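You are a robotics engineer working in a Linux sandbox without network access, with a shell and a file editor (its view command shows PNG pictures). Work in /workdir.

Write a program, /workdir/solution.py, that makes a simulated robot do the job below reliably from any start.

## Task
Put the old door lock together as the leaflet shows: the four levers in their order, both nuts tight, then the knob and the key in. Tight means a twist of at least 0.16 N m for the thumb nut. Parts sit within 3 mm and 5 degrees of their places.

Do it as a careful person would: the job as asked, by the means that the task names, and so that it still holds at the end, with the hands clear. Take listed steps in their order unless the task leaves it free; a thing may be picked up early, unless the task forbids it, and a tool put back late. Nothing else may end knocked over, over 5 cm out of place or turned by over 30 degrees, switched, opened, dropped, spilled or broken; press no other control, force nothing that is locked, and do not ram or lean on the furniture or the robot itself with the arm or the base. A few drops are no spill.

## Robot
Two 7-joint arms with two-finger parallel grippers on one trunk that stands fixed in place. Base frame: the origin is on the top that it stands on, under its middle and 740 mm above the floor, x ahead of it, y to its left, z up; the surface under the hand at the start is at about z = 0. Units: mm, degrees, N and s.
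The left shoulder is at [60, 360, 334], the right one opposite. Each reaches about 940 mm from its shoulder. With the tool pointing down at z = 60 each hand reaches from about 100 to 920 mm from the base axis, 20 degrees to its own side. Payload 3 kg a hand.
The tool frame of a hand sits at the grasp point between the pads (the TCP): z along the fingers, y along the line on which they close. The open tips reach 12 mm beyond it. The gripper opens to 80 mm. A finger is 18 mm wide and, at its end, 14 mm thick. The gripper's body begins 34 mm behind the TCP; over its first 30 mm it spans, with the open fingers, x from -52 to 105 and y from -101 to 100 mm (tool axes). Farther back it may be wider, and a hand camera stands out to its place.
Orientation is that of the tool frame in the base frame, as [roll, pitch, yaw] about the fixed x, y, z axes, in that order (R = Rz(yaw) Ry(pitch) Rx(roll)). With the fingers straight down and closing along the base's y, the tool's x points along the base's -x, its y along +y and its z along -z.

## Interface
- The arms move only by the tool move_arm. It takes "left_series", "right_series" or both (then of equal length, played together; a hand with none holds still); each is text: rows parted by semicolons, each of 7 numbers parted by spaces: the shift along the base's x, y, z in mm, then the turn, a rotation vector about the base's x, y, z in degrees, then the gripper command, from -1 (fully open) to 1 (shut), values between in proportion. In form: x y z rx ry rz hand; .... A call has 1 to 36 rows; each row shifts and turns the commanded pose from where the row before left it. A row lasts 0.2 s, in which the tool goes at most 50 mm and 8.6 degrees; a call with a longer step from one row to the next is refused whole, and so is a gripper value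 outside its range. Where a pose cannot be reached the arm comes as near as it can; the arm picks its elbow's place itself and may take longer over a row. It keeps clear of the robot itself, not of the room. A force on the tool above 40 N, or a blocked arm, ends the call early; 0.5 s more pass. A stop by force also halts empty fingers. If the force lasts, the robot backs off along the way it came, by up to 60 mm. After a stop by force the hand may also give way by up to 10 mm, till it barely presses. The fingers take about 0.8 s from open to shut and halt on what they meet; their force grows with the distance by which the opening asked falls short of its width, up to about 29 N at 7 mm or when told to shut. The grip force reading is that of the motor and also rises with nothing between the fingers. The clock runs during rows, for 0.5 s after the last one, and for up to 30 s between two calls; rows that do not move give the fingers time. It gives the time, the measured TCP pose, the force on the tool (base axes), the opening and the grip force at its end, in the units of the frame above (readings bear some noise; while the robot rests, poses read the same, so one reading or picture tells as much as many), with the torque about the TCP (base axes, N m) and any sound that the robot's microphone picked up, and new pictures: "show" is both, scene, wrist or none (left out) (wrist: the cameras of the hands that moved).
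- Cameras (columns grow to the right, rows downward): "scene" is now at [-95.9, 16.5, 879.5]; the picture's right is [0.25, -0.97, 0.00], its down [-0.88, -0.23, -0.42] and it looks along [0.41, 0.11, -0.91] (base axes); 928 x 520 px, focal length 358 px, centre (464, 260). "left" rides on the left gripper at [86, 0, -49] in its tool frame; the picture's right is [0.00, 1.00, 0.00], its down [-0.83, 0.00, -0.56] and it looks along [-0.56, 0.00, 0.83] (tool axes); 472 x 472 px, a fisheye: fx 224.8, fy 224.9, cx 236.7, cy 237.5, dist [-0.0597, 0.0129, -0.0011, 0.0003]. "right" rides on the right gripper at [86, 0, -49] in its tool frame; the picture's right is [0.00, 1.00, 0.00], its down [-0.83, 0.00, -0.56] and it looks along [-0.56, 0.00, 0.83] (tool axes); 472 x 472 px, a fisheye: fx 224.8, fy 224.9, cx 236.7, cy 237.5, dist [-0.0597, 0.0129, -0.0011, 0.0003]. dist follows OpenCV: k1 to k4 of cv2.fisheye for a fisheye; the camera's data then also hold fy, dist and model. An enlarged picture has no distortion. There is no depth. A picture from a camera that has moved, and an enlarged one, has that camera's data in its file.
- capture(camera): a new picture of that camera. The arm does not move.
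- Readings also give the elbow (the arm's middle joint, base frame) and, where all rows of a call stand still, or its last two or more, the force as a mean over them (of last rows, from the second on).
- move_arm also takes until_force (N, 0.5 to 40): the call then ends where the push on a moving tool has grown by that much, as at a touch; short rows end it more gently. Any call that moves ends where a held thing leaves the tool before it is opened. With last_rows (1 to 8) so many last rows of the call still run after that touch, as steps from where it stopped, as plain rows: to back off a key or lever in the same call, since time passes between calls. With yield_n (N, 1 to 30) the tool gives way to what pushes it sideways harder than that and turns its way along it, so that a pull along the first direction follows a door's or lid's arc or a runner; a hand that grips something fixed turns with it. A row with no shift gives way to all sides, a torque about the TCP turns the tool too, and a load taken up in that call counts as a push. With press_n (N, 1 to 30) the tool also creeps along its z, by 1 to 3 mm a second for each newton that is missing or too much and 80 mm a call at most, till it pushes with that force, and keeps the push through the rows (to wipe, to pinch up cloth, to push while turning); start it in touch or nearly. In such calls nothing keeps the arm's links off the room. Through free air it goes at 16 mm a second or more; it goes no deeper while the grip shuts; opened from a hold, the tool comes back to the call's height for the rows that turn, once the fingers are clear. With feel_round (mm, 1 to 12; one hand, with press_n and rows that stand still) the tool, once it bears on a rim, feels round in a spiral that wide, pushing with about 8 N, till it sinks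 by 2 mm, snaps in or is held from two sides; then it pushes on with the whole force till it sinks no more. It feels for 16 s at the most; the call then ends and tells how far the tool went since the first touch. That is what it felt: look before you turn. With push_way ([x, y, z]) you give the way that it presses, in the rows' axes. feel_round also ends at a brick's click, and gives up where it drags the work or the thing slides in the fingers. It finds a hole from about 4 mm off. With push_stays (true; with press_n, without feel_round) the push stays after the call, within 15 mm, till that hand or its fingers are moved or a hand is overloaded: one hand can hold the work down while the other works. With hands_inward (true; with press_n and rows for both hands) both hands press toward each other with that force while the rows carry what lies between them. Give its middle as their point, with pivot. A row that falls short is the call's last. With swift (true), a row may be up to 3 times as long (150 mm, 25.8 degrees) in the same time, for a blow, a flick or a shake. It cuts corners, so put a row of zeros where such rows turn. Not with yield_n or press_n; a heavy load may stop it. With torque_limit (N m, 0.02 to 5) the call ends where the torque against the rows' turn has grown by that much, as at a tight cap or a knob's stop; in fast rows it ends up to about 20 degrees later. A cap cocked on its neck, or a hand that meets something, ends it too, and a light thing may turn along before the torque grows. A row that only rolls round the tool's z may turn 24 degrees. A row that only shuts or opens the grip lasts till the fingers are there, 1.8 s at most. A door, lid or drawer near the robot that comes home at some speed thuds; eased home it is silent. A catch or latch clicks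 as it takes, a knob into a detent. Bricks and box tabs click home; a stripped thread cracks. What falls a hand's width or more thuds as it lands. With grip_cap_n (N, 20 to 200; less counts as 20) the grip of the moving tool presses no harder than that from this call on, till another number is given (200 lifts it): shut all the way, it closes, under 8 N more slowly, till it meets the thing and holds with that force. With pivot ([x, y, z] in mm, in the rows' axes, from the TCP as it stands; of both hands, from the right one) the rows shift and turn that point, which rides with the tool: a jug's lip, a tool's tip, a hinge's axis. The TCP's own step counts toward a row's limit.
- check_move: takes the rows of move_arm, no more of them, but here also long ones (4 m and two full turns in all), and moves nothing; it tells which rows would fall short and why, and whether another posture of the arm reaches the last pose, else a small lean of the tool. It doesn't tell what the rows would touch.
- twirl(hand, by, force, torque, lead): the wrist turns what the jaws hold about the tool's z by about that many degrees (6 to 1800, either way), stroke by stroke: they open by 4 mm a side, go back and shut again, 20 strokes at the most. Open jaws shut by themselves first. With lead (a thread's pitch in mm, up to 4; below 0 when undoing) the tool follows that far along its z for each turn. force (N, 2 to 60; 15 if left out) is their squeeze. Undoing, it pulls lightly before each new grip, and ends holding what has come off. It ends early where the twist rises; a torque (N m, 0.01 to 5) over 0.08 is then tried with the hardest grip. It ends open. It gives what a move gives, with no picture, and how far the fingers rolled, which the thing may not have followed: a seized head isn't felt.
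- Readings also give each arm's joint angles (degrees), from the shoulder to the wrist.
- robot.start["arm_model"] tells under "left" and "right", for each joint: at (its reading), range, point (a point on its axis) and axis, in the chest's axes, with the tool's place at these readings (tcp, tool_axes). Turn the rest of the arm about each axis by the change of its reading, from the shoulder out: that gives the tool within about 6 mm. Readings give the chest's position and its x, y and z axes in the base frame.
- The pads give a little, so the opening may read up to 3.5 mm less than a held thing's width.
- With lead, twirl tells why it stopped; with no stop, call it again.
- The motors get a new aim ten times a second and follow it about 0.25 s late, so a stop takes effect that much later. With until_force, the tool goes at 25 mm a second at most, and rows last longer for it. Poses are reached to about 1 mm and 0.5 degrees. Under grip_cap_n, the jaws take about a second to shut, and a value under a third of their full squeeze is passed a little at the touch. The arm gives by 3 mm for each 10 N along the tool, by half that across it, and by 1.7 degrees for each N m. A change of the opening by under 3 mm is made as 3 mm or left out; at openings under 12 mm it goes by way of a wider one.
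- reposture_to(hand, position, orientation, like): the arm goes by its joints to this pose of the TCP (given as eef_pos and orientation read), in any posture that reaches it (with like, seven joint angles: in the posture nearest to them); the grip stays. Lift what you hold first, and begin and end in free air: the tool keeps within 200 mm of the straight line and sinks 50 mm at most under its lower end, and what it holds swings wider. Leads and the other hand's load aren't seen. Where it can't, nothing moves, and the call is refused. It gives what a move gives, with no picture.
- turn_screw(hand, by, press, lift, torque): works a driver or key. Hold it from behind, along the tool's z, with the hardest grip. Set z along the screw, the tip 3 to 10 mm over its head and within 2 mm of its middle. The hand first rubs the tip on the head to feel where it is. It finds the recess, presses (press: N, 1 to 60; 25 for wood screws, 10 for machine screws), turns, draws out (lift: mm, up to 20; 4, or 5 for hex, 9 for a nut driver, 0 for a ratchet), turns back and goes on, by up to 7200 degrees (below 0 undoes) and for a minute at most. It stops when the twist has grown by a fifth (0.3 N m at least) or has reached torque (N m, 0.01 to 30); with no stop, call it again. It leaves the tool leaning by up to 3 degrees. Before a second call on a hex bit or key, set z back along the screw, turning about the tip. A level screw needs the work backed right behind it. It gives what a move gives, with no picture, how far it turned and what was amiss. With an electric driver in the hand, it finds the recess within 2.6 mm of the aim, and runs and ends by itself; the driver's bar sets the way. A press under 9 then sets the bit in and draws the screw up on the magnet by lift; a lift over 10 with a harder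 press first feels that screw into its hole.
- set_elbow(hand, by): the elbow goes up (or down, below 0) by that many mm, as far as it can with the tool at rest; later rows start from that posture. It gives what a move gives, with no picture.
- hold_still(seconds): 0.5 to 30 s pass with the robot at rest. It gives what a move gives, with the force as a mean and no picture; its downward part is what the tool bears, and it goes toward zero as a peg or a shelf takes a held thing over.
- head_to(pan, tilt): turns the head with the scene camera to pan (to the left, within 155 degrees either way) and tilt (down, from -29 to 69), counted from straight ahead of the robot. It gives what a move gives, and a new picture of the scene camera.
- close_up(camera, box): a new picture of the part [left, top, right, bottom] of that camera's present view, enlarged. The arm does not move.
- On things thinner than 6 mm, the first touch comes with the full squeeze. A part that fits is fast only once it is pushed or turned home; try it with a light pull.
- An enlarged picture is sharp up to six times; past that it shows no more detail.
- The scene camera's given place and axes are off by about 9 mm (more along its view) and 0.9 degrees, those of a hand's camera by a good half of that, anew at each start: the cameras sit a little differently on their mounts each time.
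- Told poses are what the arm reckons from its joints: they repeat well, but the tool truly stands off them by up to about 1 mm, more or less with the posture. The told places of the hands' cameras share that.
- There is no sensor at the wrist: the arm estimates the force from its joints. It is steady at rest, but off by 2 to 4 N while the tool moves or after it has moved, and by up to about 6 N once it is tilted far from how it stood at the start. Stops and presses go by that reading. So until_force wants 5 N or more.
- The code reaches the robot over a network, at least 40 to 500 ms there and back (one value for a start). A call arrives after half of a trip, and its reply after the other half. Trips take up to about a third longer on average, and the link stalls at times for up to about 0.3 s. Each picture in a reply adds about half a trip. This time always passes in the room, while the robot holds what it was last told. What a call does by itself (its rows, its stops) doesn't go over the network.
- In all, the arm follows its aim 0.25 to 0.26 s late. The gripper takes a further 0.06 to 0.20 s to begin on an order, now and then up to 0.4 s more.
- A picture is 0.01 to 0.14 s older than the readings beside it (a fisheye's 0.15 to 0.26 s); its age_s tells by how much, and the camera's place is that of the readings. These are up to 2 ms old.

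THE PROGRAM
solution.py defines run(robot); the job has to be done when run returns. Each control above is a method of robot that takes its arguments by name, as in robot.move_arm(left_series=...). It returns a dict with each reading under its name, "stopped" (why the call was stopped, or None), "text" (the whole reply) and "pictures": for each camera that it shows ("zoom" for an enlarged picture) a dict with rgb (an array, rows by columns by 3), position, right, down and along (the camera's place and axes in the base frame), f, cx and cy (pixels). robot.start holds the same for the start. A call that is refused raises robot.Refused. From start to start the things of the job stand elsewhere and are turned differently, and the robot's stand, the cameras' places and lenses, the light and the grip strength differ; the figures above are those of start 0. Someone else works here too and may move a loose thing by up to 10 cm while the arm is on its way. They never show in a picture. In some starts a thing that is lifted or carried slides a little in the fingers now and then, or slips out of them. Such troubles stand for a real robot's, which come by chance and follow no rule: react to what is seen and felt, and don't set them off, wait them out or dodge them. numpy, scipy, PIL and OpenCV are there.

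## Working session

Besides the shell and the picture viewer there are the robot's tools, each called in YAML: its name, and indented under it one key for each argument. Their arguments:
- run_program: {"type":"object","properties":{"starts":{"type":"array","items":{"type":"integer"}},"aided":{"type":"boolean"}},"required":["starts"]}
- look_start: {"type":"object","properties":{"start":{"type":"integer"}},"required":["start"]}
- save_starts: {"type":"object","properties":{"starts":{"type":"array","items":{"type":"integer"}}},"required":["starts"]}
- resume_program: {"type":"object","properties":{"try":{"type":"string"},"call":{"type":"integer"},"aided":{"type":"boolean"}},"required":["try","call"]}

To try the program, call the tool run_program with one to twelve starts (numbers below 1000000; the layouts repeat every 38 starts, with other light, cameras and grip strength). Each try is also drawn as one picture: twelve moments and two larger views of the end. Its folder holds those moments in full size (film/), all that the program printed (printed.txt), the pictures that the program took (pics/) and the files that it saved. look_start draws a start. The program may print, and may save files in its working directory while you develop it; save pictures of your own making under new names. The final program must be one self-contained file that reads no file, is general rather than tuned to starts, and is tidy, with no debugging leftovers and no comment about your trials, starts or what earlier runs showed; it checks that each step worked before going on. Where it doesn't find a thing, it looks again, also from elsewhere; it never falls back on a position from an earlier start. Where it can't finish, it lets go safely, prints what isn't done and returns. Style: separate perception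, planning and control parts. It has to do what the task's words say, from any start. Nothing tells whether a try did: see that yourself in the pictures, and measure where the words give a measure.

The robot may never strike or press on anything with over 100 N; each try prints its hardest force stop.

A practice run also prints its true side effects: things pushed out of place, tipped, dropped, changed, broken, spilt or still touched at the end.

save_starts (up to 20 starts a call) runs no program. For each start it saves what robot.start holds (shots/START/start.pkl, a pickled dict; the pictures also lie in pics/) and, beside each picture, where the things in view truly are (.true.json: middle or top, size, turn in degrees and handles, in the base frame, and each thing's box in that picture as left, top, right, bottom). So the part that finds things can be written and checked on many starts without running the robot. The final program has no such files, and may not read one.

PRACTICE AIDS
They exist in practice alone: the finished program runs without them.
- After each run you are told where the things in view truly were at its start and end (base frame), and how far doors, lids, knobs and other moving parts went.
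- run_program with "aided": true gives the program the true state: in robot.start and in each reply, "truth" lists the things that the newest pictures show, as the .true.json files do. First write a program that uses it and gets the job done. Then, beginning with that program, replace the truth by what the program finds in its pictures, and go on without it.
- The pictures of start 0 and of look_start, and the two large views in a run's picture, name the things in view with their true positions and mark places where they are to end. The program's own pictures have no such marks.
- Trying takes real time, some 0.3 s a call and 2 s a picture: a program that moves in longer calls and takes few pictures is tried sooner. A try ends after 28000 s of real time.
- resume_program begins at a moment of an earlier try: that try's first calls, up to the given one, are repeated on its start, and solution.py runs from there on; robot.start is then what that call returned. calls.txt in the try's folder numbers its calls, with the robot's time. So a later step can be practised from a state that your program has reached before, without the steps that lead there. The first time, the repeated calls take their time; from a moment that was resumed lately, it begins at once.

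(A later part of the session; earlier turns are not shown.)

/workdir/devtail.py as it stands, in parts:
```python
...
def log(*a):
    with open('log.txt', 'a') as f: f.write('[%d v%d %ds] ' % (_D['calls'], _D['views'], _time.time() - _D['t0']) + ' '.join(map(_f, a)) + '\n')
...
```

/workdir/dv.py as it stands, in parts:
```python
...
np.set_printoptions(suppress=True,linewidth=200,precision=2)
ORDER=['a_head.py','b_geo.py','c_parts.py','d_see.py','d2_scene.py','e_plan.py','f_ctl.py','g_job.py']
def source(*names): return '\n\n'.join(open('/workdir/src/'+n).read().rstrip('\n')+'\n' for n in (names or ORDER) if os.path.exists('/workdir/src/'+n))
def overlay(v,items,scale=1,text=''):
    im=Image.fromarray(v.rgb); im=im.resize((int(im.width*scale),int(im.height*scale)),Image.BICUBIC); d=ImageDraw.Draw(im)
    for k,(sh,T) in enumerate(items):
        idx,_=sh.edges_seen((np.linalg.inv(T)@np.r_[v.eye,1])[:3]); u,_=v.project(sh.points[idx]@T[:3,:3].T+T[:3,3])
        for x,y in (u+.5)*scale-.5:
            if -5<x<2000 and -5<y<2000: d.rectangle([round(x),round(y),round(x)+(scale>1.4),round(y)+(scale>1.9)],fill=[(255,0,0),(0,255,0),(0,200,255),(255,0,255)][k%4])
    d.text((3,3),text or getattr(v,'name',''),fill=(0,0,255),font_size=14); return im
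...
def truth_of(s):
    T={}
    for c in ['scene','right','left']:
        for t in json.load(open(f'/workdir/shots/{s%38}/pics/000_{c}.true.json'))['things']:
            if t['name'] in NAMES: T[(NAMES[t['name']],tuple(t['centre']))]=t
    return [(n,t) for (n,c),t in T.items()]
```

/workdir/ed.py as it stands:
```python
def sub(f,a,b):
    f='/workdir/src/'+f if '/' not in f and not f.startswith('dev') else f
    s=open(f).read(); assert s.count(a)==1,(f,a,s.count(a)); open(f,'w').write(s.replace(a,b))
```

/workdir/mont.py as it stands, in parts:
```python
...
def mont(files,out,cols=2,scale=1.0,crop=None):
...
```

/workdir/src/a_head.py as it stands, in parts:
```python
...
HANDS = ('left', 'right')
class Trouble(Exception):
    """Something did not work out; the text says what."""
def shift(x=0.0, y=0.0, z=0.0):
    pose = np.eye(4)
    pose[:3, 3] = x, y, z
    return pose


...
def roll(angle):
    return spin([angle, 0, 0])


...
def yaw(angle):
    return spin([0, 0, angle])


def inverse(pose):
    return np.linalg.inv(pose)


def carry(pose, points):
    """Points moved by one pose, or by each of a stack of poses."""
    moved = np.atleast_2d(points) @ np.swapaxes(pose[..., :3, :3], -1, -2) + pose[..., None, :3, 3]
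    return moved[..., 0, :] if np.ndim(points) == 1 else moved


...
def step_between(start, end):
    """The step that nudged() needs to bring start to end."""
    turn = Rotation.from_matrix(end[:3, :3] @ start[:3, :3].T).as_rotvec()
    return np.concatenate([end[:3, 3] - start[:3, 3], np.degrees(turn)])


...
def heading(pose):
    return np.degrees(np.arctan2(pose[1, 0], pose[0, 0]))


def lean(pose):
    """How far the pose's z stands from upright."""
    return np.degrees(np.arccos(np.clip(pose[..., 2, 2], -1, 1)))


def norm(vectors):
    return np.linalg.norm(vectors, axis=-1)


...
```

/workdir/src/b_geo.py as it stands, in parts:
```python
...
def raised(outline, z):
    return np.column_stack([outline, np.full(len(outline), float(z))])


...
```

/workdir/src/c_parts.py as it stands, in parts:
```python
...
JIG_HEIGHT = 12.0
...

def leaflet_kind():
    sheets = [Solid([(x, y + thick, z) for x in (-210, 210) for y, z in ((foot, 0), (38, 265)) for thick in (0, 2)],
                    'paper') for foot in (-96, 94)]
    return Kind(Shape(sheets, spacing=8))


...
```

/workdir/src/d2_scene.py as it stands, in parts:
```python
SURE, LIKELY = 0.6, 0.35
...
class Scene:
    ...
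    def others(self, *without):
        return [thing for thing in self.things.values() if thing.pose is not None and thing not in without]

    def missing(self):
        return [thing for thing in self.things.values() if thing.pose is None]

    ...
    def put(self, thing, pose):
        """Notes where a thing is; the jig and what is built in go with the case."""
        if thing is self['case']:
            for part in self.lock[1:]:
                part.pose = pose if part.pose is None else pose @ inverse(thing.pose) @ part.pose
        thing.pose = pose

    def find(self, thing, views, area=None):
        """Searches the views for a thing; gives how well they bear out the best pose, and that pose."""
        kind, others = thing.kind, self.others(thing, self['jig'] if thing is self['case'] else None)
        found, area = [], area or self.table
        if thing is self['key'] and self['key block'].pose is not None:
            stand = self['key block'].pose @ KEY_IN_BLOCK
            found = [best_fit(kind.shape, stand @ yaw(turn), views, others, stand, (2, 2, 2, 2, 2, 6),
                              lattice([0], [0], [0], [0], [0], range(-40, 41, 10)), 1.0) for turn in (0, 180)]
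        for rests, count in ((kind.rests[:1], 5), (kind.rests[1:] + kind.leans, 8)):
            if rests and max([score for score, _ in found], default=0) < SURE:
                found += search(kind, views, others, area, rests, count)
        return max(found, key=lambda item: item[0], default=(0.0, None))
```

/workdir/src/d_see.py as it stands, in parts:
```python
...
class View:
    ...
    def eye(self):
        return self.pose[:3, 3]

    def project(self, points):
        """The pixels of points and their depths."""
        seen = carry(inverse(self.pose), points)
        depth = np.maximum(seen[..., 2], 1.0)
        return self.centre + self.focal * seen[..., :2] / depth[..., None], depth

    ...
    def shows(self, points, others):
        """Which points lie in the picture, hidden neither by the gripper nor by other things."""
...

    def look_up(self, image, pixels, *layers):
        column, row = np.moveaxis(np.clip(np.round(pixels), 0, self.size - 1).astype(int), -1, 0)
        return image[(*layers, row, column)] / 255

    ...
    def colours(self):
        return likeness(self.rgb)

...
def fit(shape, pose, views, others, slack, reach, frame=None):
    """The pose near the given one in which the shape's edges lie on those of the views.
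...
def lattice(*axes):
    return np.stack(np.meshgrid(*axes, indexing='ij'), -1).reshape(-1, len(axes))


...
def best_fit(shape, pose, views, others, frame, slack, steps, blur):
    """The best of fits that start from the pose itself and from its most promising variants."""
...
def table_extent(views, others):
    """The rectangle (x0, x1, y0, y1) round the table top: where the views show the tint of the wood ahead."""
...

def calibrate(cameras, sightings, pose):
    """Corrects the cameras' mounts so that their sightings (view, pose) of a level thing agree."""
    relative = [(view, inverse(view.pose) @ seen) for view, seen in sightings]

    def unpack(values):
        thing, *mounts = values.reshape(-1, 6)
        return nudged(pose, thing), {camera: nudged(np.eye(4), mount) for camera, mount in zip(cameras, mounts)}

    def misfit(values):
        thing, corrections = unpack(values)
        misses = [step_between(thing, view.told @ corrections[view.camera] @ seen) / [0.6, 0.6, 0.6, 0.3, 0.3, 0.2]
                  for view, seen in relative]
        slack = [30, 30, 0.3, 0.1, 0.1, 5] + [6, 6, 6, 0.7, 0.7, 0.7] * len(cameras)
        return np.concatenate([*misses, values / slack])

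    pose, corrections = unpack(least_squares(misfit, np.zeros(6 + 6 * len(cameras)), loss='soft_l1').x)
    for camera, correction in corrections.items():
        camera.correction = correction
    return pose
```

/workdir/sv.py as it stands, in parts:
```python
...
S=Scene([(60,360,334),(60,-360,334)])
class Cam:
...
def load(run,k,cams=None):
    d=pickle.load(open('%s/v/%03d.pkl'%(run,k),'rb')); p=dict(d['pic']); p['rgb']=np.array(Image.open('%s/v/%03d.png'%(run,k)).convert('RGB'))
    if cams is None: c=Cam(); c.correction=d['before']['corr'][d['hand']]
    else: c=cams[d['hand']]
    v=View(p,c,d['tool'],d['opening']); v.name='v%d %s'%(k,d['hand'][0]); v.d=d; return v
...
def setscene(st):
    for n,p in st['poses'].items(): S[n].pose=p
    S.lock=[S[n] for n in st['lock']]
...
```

View /tmp/a.png

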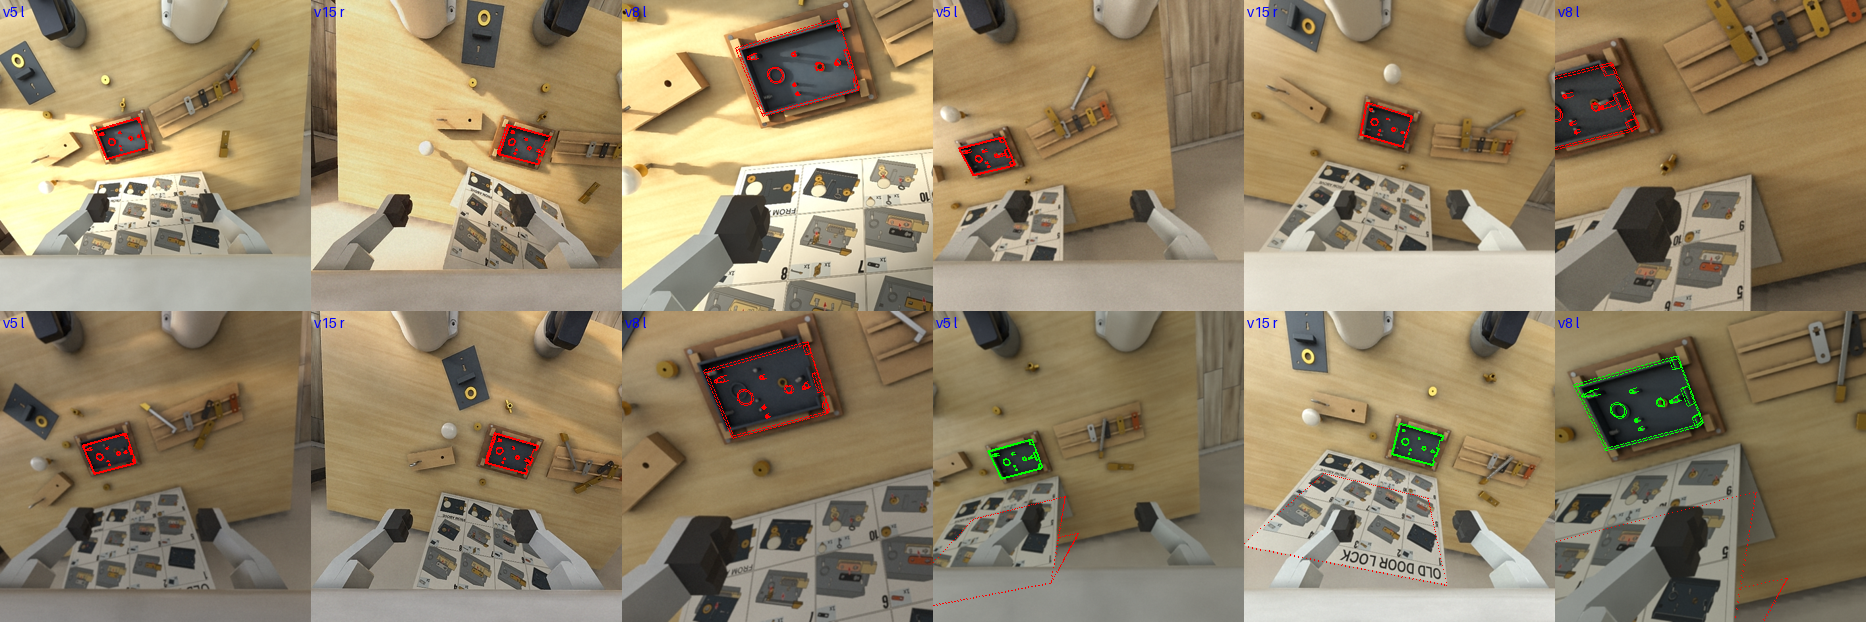

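```bash
cd /workdir; python3 - <<'E'
from ed import sub
sub('d_see.py','''def calibrate(cameras, sightings, pose):
    """Corrects the cameras' mounts so that their sightings (view, pose) of a level thing agree."""
    relative = [(view, inverse(view.pose) @ seen) for view, seen in sightings]
''','''def find_leaflet(views, area, others):
    """The leaflet's pose, by where paper borders on wood along its front sheet; and how clearly it does."""
    foot = [(x, 0, 0, -1) for x in np.linspace(-195, 195, 12)]
    sides = [(side * 210, up, side, 0) for side in (1, -1) for up in np.linspace(20, 130, 6)]
    border = np.array(foot + sides)
    pose, ranges = yaw(-90), [np.arange(*area[:2], 20), np.arange(*area[2:], 20), range(-40, 41, 5)]
    for gap in (16, 7, 3):
        poses = np.array([yaw(angle) @ shift(*-pose[:3, 3]) @ pose for angle in ranges[2]])
        places = pose[:3, 3] + lattice(*ranges[:2], [0])
        contrast, seen = np.zeros((2, len(places), len(poses), len(border)), np.float32)
        for view in views:
            paper, wood = view.colours['paper'], view.colours['wood']
            shown = view.open_pixels(others)
            for k, turned in enumerate(poses):
                inner, outer = (view.project(places[:, None] + carry(turned @ LEAFLET_FACE, raised(
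                    border[:, :2] + side * gap * border[:, 2:], 0)))[0] for side in (-1, 1))
                both = view.look_up(shown, inner) * view.look_up(shown, outer)
                contrast[:, k] += both * view.look_up(paper, inner) * view.look_up(wood, outer)
                seen[:, k] += both
        ratings = (contrast / (seen + 0.3)).mean(-1)
        place, turn = np.unravel_index(ratings.argmax(), ratings.shape)
        pose = shift(*places[place]) @ poses[turn]
        ranges = [np.linspace(-1.5, 1.5, 9) * gap] * 2 + [np.linspace(-0.4, 0.4, 9) * gap]
    return ratings.max(), pose


def calibrate(cameras, sightings, pose):
    """Corrects the cameras' mounts so that their sightings (view, pose) of a level thing agree."""
    relative = [(view, inverse(view.pose) @ seen) for view, seen in sightings]
''')
sub('d_see.py','''    def look_up(self''','''    def open_pixels(self, others):
        """An image that is 255 where the picture shows the table's plane and nothing hides it."""
        pixels = lattice(np.arange(self.size[1] // 4), np.arange(self.size[0] // 4))[:, ::-1] * 4 + 1.5
        rays = raised((pixels - self.centre) / self.focal, 1) @ self.pose[:3, :3].T
        shown = self.shows(self.eye - rays * self.eye[2] / np.minimum(rays[:, 2:], -0.05), others)
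        return cv2.resize(255 * shown.astype(np.uint8).reshape(self.size[::-1] // 4), tuple(self.size))

    def look_up(self''')
sub('c_parts.py','''def leaflet_kind():
''','''LEAFLET_FACE = shift(y=-96) @ roll(np.degrees(np.arctan2(265, 96 + 38)))


def leaflet_kind():
''')
sub('d2_scene.py','''        if thing is self['key'] and''','''        if thing is self['leaflet']:
            return find_leaflet(views, area, others)
        if thing is self['key'] and''')
E
cat > c6.py <<'E'
from sv import *
for run in sorted(glob.glob('runs/01[23]_*')):
    s=int(run.split('start')[1]); cams={h:Cam() for h in HANDS}
    V=[load(run,k,cams) for k in range(20)]; area=table_extent(V,[S['robot']])
    t=time.time(); sc,P=find_leaflet(V[::5],area,[S['robot']]); T=[t for n,t in truth_of(s) if n=='leaflet'][0]
    print(s,'%.2f'%sc,P[:2,3]-T['centre'][:2],round(heading(P)-T['yaw'],1),'%.1fs'%(time.time()-t))
E
OPENBLAS_NUM_THREADS=1 python3 c6.py
```

```text
0 0.31 [ -1.62 -12.62] 1.2 1.6s
13 0.43 [7.62 4.38] -0.8 1.5s
14 0.33 [ 6.38 -6.25] -1.5 1.5s
18 0.44 [1.62 1.75] 0.1 1.5s
2 0.45 [ 0. -8.] -0.1 1.5s
3 0.51 [-6.   -2.88] 0.0 1.3s
31 0.52 [-12.38   2.  ] 0.1 1.3s
33 0.40 [1.38 1.  ] 0.7 1.5s
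36 0.41 [ 9.25 -2.  ] -0.7 1.5s
5 0.34 [-1.38  0.  ] -1.0 1.6s
6 0.33 [ 6.62 -7.  ] -0.1 1.5s
9 0.33 [9.   1.25] -0.2 1.6s
```

```bash
cd /workdir; python3 - <<'E'
from ed import sub
sub('d_see.py',"    return ratings.max(), pose\n","    return min(2 * ratings.max(), 1), pose\n")
sub('d2_scene.py','''        return max(found, key=lambda item: item[0], default=(0.0, None))
''','''        return max(found, key=lambda item: item[0], default=(0.0, None))

    def calibrate(self, views):
        """Corrects the cameras by views of the case from all sides."""
        case, cameras = self['case'], list(dict.fromkeys(view.camera for view in views))
        for reach, blur in ((18, 1.5), (3, 0.7)):
            span = np.linspace(-reach, reach, 11)
            steps = lattice(span, span, span[2::3], [0], [0], span[4:7] / 2)
            fits = [(view, *best_fit(case.shape, case.pose, [view], [], shift(*case.middle),
                                     (6, 6, 6, 1.5, 1.5, 2), steps, blur)) for view in views]
            sightings = [(view, pose) for view, score, pose in fits if score > LIKELY + 0.1]
            if any(sum(view.camera is camera for view, _ in sightings) < 3 for camera in cameras):
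                raise Trouble('the case is not seen well enough to correct the cameras')
            self.put(case, calibrate(cameras, sightings, case.pose))
            log('cal', np.array([score for _, score, _ in fits]), case.pose, *[c.correction for c in cameras])  #dev
''')
E
cat > c7.py <<'E'
from sv import *
import sv
sv.log=lambda *a: print(*[('<%s %s>'%(x[:3,3],Rotation.from_matrix(x[:3,:3]).as_rotvec(degrees=True)) if getattr(x,'shape',0)==(4,4) else x) for x in a])
for run in sorted(glob.glob('runs/01[23]_*')):
    s=int(run.split('start')[1]); cams={h:Cam() for h in HANDS}
    if not os.path.exists(run+'/v/029.pkl'): continue
    V=[load(run,k,cams) for k in range(20,30)]; setscene(V[0].d['before']); t=time.time()
    print(s,[t['centre'] for n,t in truth_of(s) if n=='case']); S.calibrate(V)
    print('  resid',np.array([step_between(S['case'].pose,fit(S['case'].shape,S['case'].pose,[v],[],(6,6,6,1.5,1.5,2),1)) for v in V]).std(0),time.time()-t)
    pickle.dump(({h:c.correction for h,c in cams.items()},S['case'].pose),open(run+'/cal.pkl','wb'))
E
OPENBLAS_NUM_THREADS=1 python3 c7.py
```

```text
0 [[350.0, 100.0, 30.0]]
cal [0.6  0.63 0.69 0.79 0.86 0.84 0.69 0.52 0.49 0.49] <[349.35  99.43  12.47] [  0.05  -0.19 -90.47]> <[1.86 4.59 0.45] [ 0.43 -0.29  0.63]> <[-2.76 -2.6  -3.13] [-0.14  0.1   0.27]>
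cal [0.87 0.84 0.72 0.83 0.9  0.84 0.71 0.69 0.83 0.71] <[349.    99.01  12.38] [ -0.    -0.15 -90.18]> <[ 1.17  4.77 -0.17] [ 0.53 -0.16  0.41]> <[-4.44 -1.19 -4.51] [ 0.17  0.26 -0.14]>
  resid [0.49 0.46 0.31 0.31 0.19 0.12] 5.98320198059082
13 [[350.0, -100.0, 30.0]]
cal [0.85 0.71 0.51 0.61 0.51 0.67 0.61 0.49 0.54 0.53] <[ 350.77 -100.97   10.14] [ -0.44  -0.19 -90.57]> <[-5.24 -2.29  8.79] [ 0.36 -0.51  0.21]> <[-2.43 -2.24 -3.96] [ 0.24 -0.51 -0.3 ]>
cal [0.85 0.72 0.67 0.81 0.73 0.87 0.75 0.68 0.78 0.71] <[ 350.44 -100.66   10.21] [ -0.11  -0.07 -90.35]> <[-5.02 -2.72  7.27] [ 0.15 -0.46  0.01]> <[-4.77 -0.02 -6.04] [ 0.6   0.11 -0.19]>
  resid [0.29 0.37 0.49 0.24 0.31 0.14] 6.148697376251221
14 [[350.0, 0.0, 30.0]]
cal [0.62 0.71 0.52 0.49 0.45 0.63 0.78 0.54 0.68 0.45] <[350.46  -0.36  11.21] [ -0.01  -0.   -89.84]> <[ 7.02 -8.98  2.09] [ 0.17 -0.41  0.19]> <[-7.13 -0.93  2.9 ] [-0.05 -0.47 -0.21]>
cal [0.87 0.74 0.73 0.81 0.74 0.88 0.8  0.71 0.83 0.67] <[349.21  -0.16  11.26] [ -0.04  -0.01 -89.92]> <[ 6.18 -9.56  0.38] [-0.05 -0.12  0.3 ]> <[-8.86 -0.27  4.32] [ 0.06 -0.21 -0.12]>
  resid [0.5  0.22 0.64 0.17 0.23 0.15] 6.297067165374756
18 [[350.0, -100.0, 30.0]]
cal [0.86 0.55 0.49 0.51 0.66 0.83 0.73 0.67 0.67 0.84] <[350.61 -99.89   9.81] [  0.06   0.03 -90.22]> <[-0.06 -4.63 -2.4 ] [-0.05 -0.17 -0.05]> <[ 2.05  0.12 -1.35] [ 0.   -0.38  0.07]>
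cal [0.86 0.69 0.71 0.79 0.7  0.79 0.7  0.67 0.68 0.84] <[350.39 -99.97   9.88] [  0.05   0.05 -90.13]> <[-0.1  -2.38 -2.22] [ 0.36 -0.15 -0.18]> <[ 2.37  0.1  -1.44] [-0.01 -0.46 -0.03]>
  resid [0.45 0.46 0.96 0.47 0.44 0.14] 6.2494611740112305
31 [[350.0, 200.0, 30.0]]
cal [0.89 0.65 0.5  0.74 0.85 0.59 0.57 0.72 0.6  0.7 ] <[349.3  199.62   8.41] [ -0.23  -0.06 -89.96]> <[ 0.79  5.24 -1.74] [ 0.06 -0.14  0.1 ]> <[0.84 3.37 3.99] [-0.23  0.13  0.18]>
cal [0.89 0.9  0.73 0.83 0.85 0.86 0.75 0.76 0.82 0.73] <[349.59 199.63   8.7 ] [ -0.14  -0.02 -89.94]> <[ 0.45  4.84 -2.26] [-0.06 -0.06  0.14]> <[0.1  1.68 4.25] [-0.59  0.27  0.14]>
  resid [0.36 0.44 0.81 0.23 0.5  0.09] 6.5797693729400635
33 [[350.0, -100.0, 30.0]]
cal [0.49 0.46 0.49 0.67 0.42 0.9  0.46 0.52 0.74 0.86] <[ 351.79 -100.42   11.4 ] [ -0.02   0.17 -90.35]> <[-0.64  0.1  -9.24] [-0.28 -0.21  0.7 ]> <[-4.88 -1.87 -0.88] [-0.08  0.21  0.  ]>
cal [0.79 0.69 0.66 0.76 0.68 0.9  0.76 0.69 0.81 0.9 ] <[ 351.38 -100.53   11.37] [  0.05   0.04 -90.01]> <[-0.61  1.24 -8.11] [ 0.05 -0.05  0.39]> <[-5.26 -2.93 -1.52] [-0.34  0.17 -0.31]>
  resid [0.18 0.38 0.44 0.08 0.15 0.04] 6.152164459228516
5 [[300.0, 50.0, 30.0]]
cal [0.87 0.71 0.51 0.57 0.64 0.74 0.46 0.48 0.71 0.47] <[300.51  49.29   9.43] [  0.23   0.22 -89.46]> <[-1.28 -1.49 -2.63] [ 0.04  0.51 -0.44]> <[ 1.78  2.7  -2.97] [ 0.06 -0.23 -0.5 ]>
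cal [0.84 0.71 0.79 0.73 0.87 0.79 0.69 0.71 0.84 0.72] <[299.79  49.45   9.55] [  0.05   0.05 -89.94]> <[-1.63 -2.48 -3.73] [-0.09  0.45 -0.07]> <[ 0.53  0.81 -2.19] [-0.48  0.08  0.25]>
  resid [0.4  0.59 0.54 0.41 0.27 0.12] 6.1409265995025635
6 [[350.0, 50.0, 30.0]]
cal [0.64 0.82 0.72 0.81 0.54 0.84 0.51 0.6  0.6  0.58] <[350.82  50.01  11.94] [ -0.01  -0.04 -90.55]> <[ 1.8  -4.35 -3.29] [ 0.26 -0.02  0.67]> <[-3.06  4.93  4.7 ] [-0.09 -0.02  0.35]>
cal [0.88 0.85 0.74 0.84 0.7  0.88 0.74 0.69 0.85 0.76] <[350.78  49.85  11.96] [  0.06  -0.05 -90.11]> <[ 0.55 -3.82 -3.04] [0.3  0.26 0.38]> <[-3.85  5.24  3.24] [-0.15  0.1  -0.01]>
  resid [0.49 0.25 0.31 0.07 0.11 0.08] 6.494550466537476
9 [[250.0, -100.0, 30.0]]
cal [0.63 0.59 0.63 0.57 0.4  0.86 0.46 0.41 0.61 0.59] <[249.58 -99.95  10.25] [ -0.07  -0.   -89.73]> <[-1.27 -4.87  2.36] [ 0.13 -0.35 -0.31]> <[-0.34  7.89 -4.92] [-0.21  0.2   0.17]>
cal [0.91 0.75 0.86 0.74 0.69 0.85 0.66 0.73 0.83 0.64] <[ 249.42 -100.14   10.46] [ -0.08  -0.03 -89.85]> <[-1.44 -2.7   2.13] [ 0.73 -0.29 -0.13]> <[-0.76  4.77 -1.12] [-0.74  0.46  0.45]>
  resid [0.47 0.43 0.62 0.15 0.13 0.06] 6.463538646697998
```

```bash
cd /workdir; python3 - <<'E'
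from ed import sub
sub('d2_scene.py',"((18, 1.5), (3, 0.7))","((18, 1.8), (5, 0.8), (2.5, 0.5))")
sub('d2_scene.py',"self.put(case, calibrate(cameras, sightings, case.pose))","level = shift(*case.pose[:2, 3], JIG_HEIGHT) @ yaw(heading(case.pose))\n            self.put(case, calibrate(cameras, sightings, level))")
E
OPENBLAS_NUM_THREADS=1 python3 c7.py | awk '/^cal/{l=$0;next} /resid/{print l} {print}'
```

```text
0 [[350.0, 100.0, 30.0]]
cal [0.88 0.86 0.72 0.82 0.9  0.84 0.7  0.71 0.86 0.74] <[348.98  98.94  11.96] [ -0.05  -0.05 -90.15]> <[0.88 4.39 0.1 ] [ 0.49 -0.1   0.39]> <[-4.73 -1.36 -4.21] [ 0.19  0.32 -0.16]>
  resid [0.51 0.42 0.29 0.31 0.22 0.12] 8.342545509338379
13 [[350.0, -100.0, 30.0]]
cal [0.85 0.72 0.7  0.83 0.76 0.87 0.75 0.67 0.78 0.71] <[ 350.48 -100.57   12.  ] [  0.05  -0.03 -90.38]> <[-4.68 -1.84  5.89] [ 0.13 -0.53  0.08]> <[-5.1   0.29 -7.33] [ 0.47  0.18 -0.17]>
  resid [0.35 0.37 0.36 0.17 0.26 0.14] 8.667975664138794
14 [[350.0, 0.0, 30.0]]
cal [0.91 0.74 0.74 0.82 0.74 0.91 0.82 0.73 0.88 0.7 ] <[349.25  -0.09  12.02] [ -0.05  -0.02 -89.86]> <[ 6.27 -8.89 -0.63] [ 0.02 -0.15  0.24]> <[-9.04  0.25  3.7 ] [ 0.08 -0.17 -0.13]>
  resid [0.49 0.26 0.63 0.14 0.23 0.14] 8.64151668548584
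18 [[350.0, -100.0, 30.0]]
cal [0.86 0.7  0.71 0.78 0.74 0.79 0.7  0.67 0.7  0.84] <[ 350.5  -100.1    11.96] [  0.03   0.06 -90.18]> <[ 0.3  -1.35 -3.84] [ 0.35 -0.17 -0.19]> <[ 2.62  1.25 -3.66] [ 0.07 -0.51  0.03]>
  resid [0.51 0.41 0.95 0.45 0.26 0.1 ] 9.080084085464478
31 [[350.0, 200.0, 30.0]]
cal [0.92 0.9  0.75 0.83 0.88 0.89 0.74 0.76 0.84 0.73] <[349.78 199.6   12.03] [ -0.01   0.02 -89.94]> <[ 0.18  6.77 -4.93] [-0.09  0.    0.14]> <[0.06 3.49 1.64] [-0.62  0.29  0.14]>
  resid [0.24 0.5  0.32 0.11 0.18 0.08] 8.926328897476196
33 [[350.0, -100.0, 30.0]]
cal [0.82 0.69 0.68 0.77 0.71 0.9  0.78 0.73 0.81 0.9 ] <[ 351.42 -100.52   11.93] [  0.05  -0.04 -90.01]> <[-0.66  1.63 -8.55] [ 0.07 -0.04  0.4 ]> <[-5.2  -3.1  -2.01] [-0.43  0.16 -0.31]>
  resid [0.21 0.38 0.42 0.07 0.14 0.04] 8.555721998214722
5 [[300.0, 50.0, 30.0]]
cal [0.88 0.71 0.82 0.75 0.86 0.82 0.69 0.72 0.81 0.78] <[299.91  49.3   12.05] [ -0.02  -0.05 -90.04]> <[-1.55 -1.5  -5.88] [-0.14  0.4   0.04]> <[ 0.25  1.95 -4.1 ] [-0.54  0.14  0.37]>
  resid [0.46 0.68 0.56 0.24 0.2  0.13] 8.994292497634888
6 [[350.0, 50.0, 30.0]]
cal [0.92 0.85 0.74 0.84 0.7  0.88 0.74 0.72 0.89 0.77] <[350.82  49.87  12.01] [  0.08  -0.04 -90.05]> <[ 0.48 -3.83 -2.99] [0.29 0.27 0.33]> <[-4.04  5.42  3.19] [-0.12  0.14 -0.05]>
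  resid [0.48 0.25 0.32 0.07 0.11 0.08] 8.851987838745117
9 [[250.0, -100.0, 30.0]]
cal [0.91 0.75 0.82 0.74 0.72 0.89 0.69 0.76 0.86 0.66] <[ 249.49 -100.02   11.99] [ -0.06  -0.03 -89.92]> <[-1.25 -1.99  0.83] [ 0.72 -0.33 -0.08]> <[-0.53  5.04 -2.3 ] [-0.84  0.41  0.53]>
  resid [0.4  0.35 0.58 0.14 0.14 0.06] 8.602816581726074
```

```bash
cd /workdir; cat > c8.py <<'E'
from sv import *
import sv
sv.log=lambda *a: None
for s in map(int,sys.argv[1:]):
    run=glob.glob('runs/01[23]_start%d'%s)[0]; cams={h:Cam() for h in HANDS}
    V=[load(run,k,cams) for k in range(20)]
    for th in list(S.things.values())[1:]: th.pose=None
    S.table=table_extent(V,[S['robot']])
    if os.path.exists(run+'/cal.pkl'):
        corr,P=pickle.load(open(run+'/cal.pkl','rb')); S.put(S['case'],P)
        for h in HANDS: cams[h].correction=corr[h]
    things=truth_of(s); out=[]; t0=time.time()
    for th in S.missing():
        if th.pose is not None: continue
        t1=time.time(); sc,P=S.find(th,V[::5] if th.name=='leaflet' else V)
        if sc>LIKELY: S.put(th,P)
        c=[t for n,t in things if n==th.name or (n=='nut' and 'nut' in th.name)]
        if P is None: out.append('%s NONE'%th.name); continue
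        m=carry(P,th.shape.middle); t=min(c,key=lambda t:norm(t['centre']-m)) if c else None
        if t is None: out.append('%s %.2f ?'%(th.name,sc)); continue
        da=(heading(P)-t['yaw']+th.kind.period/2)%th.kind.period-th.kind.period/2
        bad=norm(m-t['centre'])>(4 if th.name!='leaflet' else 9) or abs(da)>(4 if 'nut' not in th.name and th.name!='knob' else 50) or abs(lean(P)-t['tilt'])>6
        out.append('%s %.2f'%(th.name,sc)+(' BAD%s a%d l%d/%d'%((m-t['centre']).round(),da,lean(P),t['tilt']) if bad else '')+(' %ds'%(time.time()-t1) if time.time()-t1>8 else ''))
    print('==',s,'%ds'%(time.time()-t0),'; '.join(out),flush=True)
    pickle.dump({n:t.pose for n,t in S.things.items()},open(run+'/found.pkl','wb'))
    mont([overlay(v,[(th.shape,th.pose) for th in S.others(S['robot'],S['jig'])]) for v in V if v not in V[::5]],'/tmp/s%d.png'%s,4,1)
E
export OPENBLAS_NUM_THREADS=1; (timeout 560 python3 c8.py 0 5 6 9 13 > /tmp/o1 2>&1 &  timeout 560 python3 c8.py 14 18 31 33 > /tmp/o2 2>&1; wait); cat /tmp/o1 /tmp/o2
```

```text
== 0 112s leaflet 0.76; cover 0.85; knob 0.74 8s; dead bolt 0.78; latch 0.60 BAD[-1. -0.  8.] a0 l8/0; follower 0.64 BAD[-1.  0. -2.] a0 l177/0 9s; first nut 0.68; second nut 0.64 BAD[ 1. -2. -2.] a-12 l8/0; brass lever 0.84; steel lever 0.87 11s; copper lever 0.86; black lever 0.75 11s; board 0.71 12s; key block 0.77; key 0.55 34s
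== 5 127s leaflet 0.98; cover 0.75; knob 0.68 20s; dead bolt 0.86; latch 0.72; follower 0.73; first nut 0.66; second nut 0.63; brass lever 0.86; steel lever 0.84 9s; copper lever 0.86; black lever 0.45 BAD[  39. -287.    2.] a-158 l1/0 25s; board 0.44 BAD[ 37. -14.  -1.] a-1 l0/0 12s; key block 0.89 ?; key 0.56 BAD[152.  36. -26.] a113 l91/0 34s
== 6 121s leaflet 1.00; cover 0.82; knob 0.85 8s; dead bolt 0.60 BAD[ 1.  1. -4.] a-5 l1/15; latch 0.80; follower 0.63; first nut 0.70 BAD[1. 1. 0.] a5 l6/0; second nut 0.65; brass lever 0.91; steel lever 0.63 BAD[219. -38.  -6.] a-115 l25/0 29s; copper lever 0.88; black lever 0.75 10s; board 0.66 13s; key block 0.84; key 0.53 34s
== 9 127s leaflet 1.00; cover 0.75; knob 0.83 10s; dead bolt 0.63 BAD[-2. -0. -1.] a-179 l1/15; latch 0.81; follower 0.60; first nut 0.78; second nut 0.71; brass lever 0.88; steel lever 0.91 13s; copper lever 0.88; black lever 0.43 BAD[ -22. -388.    1.] a110 l2/0 25s; board 0.62 ?; key block 0.37 BAD[ 68. 629.   0.] a170 l0/0; key 0.41 BAD[227. 177.  -1.] a79 l1/0 34s
== 14 117s leaflet 1.00; cover 0.84; knob 0.57 20s; dead bolt 0.78; latch 0.82; follower 0.63; first nut 0.67 BAD[-1. -0.  4.] a4 l5/0; second nut 0.73 BAD[-2.  2. -2.] a0 l8/0; brass lever 0.84; steel lever 0.90 11s; copper lever 0.85; black lever 0.80 11s; board 0.72 13s; key block 0.88; key 0.58 34s
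== 18 116s leaflet 1.00; cover 0.74; knob 0.81 8s; dead bolt 0.81; latch 0.68 BAD[-2.  0.  2.] a0 l17/29; follower 0.54 BAD[ 0. -1. -3.] a-2 l179/0; first nut 0.63; second nut 0.71 BAD[2. 1. 2.] a-8 l6/0; brass lever 0.39 BAD[40. -6.  4.] a-18 l19/0 8s; steel lever 0.78 11s; copper lever 0.83; black lever 0.75 10s; board 0.56 BAD[ 22. -67.   3.] a0 l0/0 13s; key block 0.68; key 0.55 BAD[125. 405.  -6.] a-96 l3/0 35s
== 31 127s leaflet 1.00; cover 0.84; knob 0.67 12s; dead bolt 0.85; latch 0.91 BAD[-1.  0.  9.] a0 l3/9; follower 0.73; first nut 0.67; second nut 0.53 BAD[-242.  497.   10.] a-7 l85/0; brass lever 0.80; steel lever 0.90 17s; copper lever 0.77 BAD[-1.  0.  1.] a0 l6/0; black lever 0.88 11s; board 0.51 11s; key block 0.73; key 0.56 43s
== 33 117s leaflet 1.00; cover 0.84; knob 0.88 9s; dead bolt 0.80; latch 0.58 BAD[2. 1. 7.] a0 l10/93; follower 0.59 12s; first nut 0.71; second nut 0.69; brass lever 0.88; steel lever 0.87 11s; copper lever 0.85; black lever 0.66 11s; board 0.64 BAD[-0. -5. -2.] a0 l0/0 14s; key block 0.87; key 0.54 BAD[252. 390. -31.] a165 l90/0 30s
```

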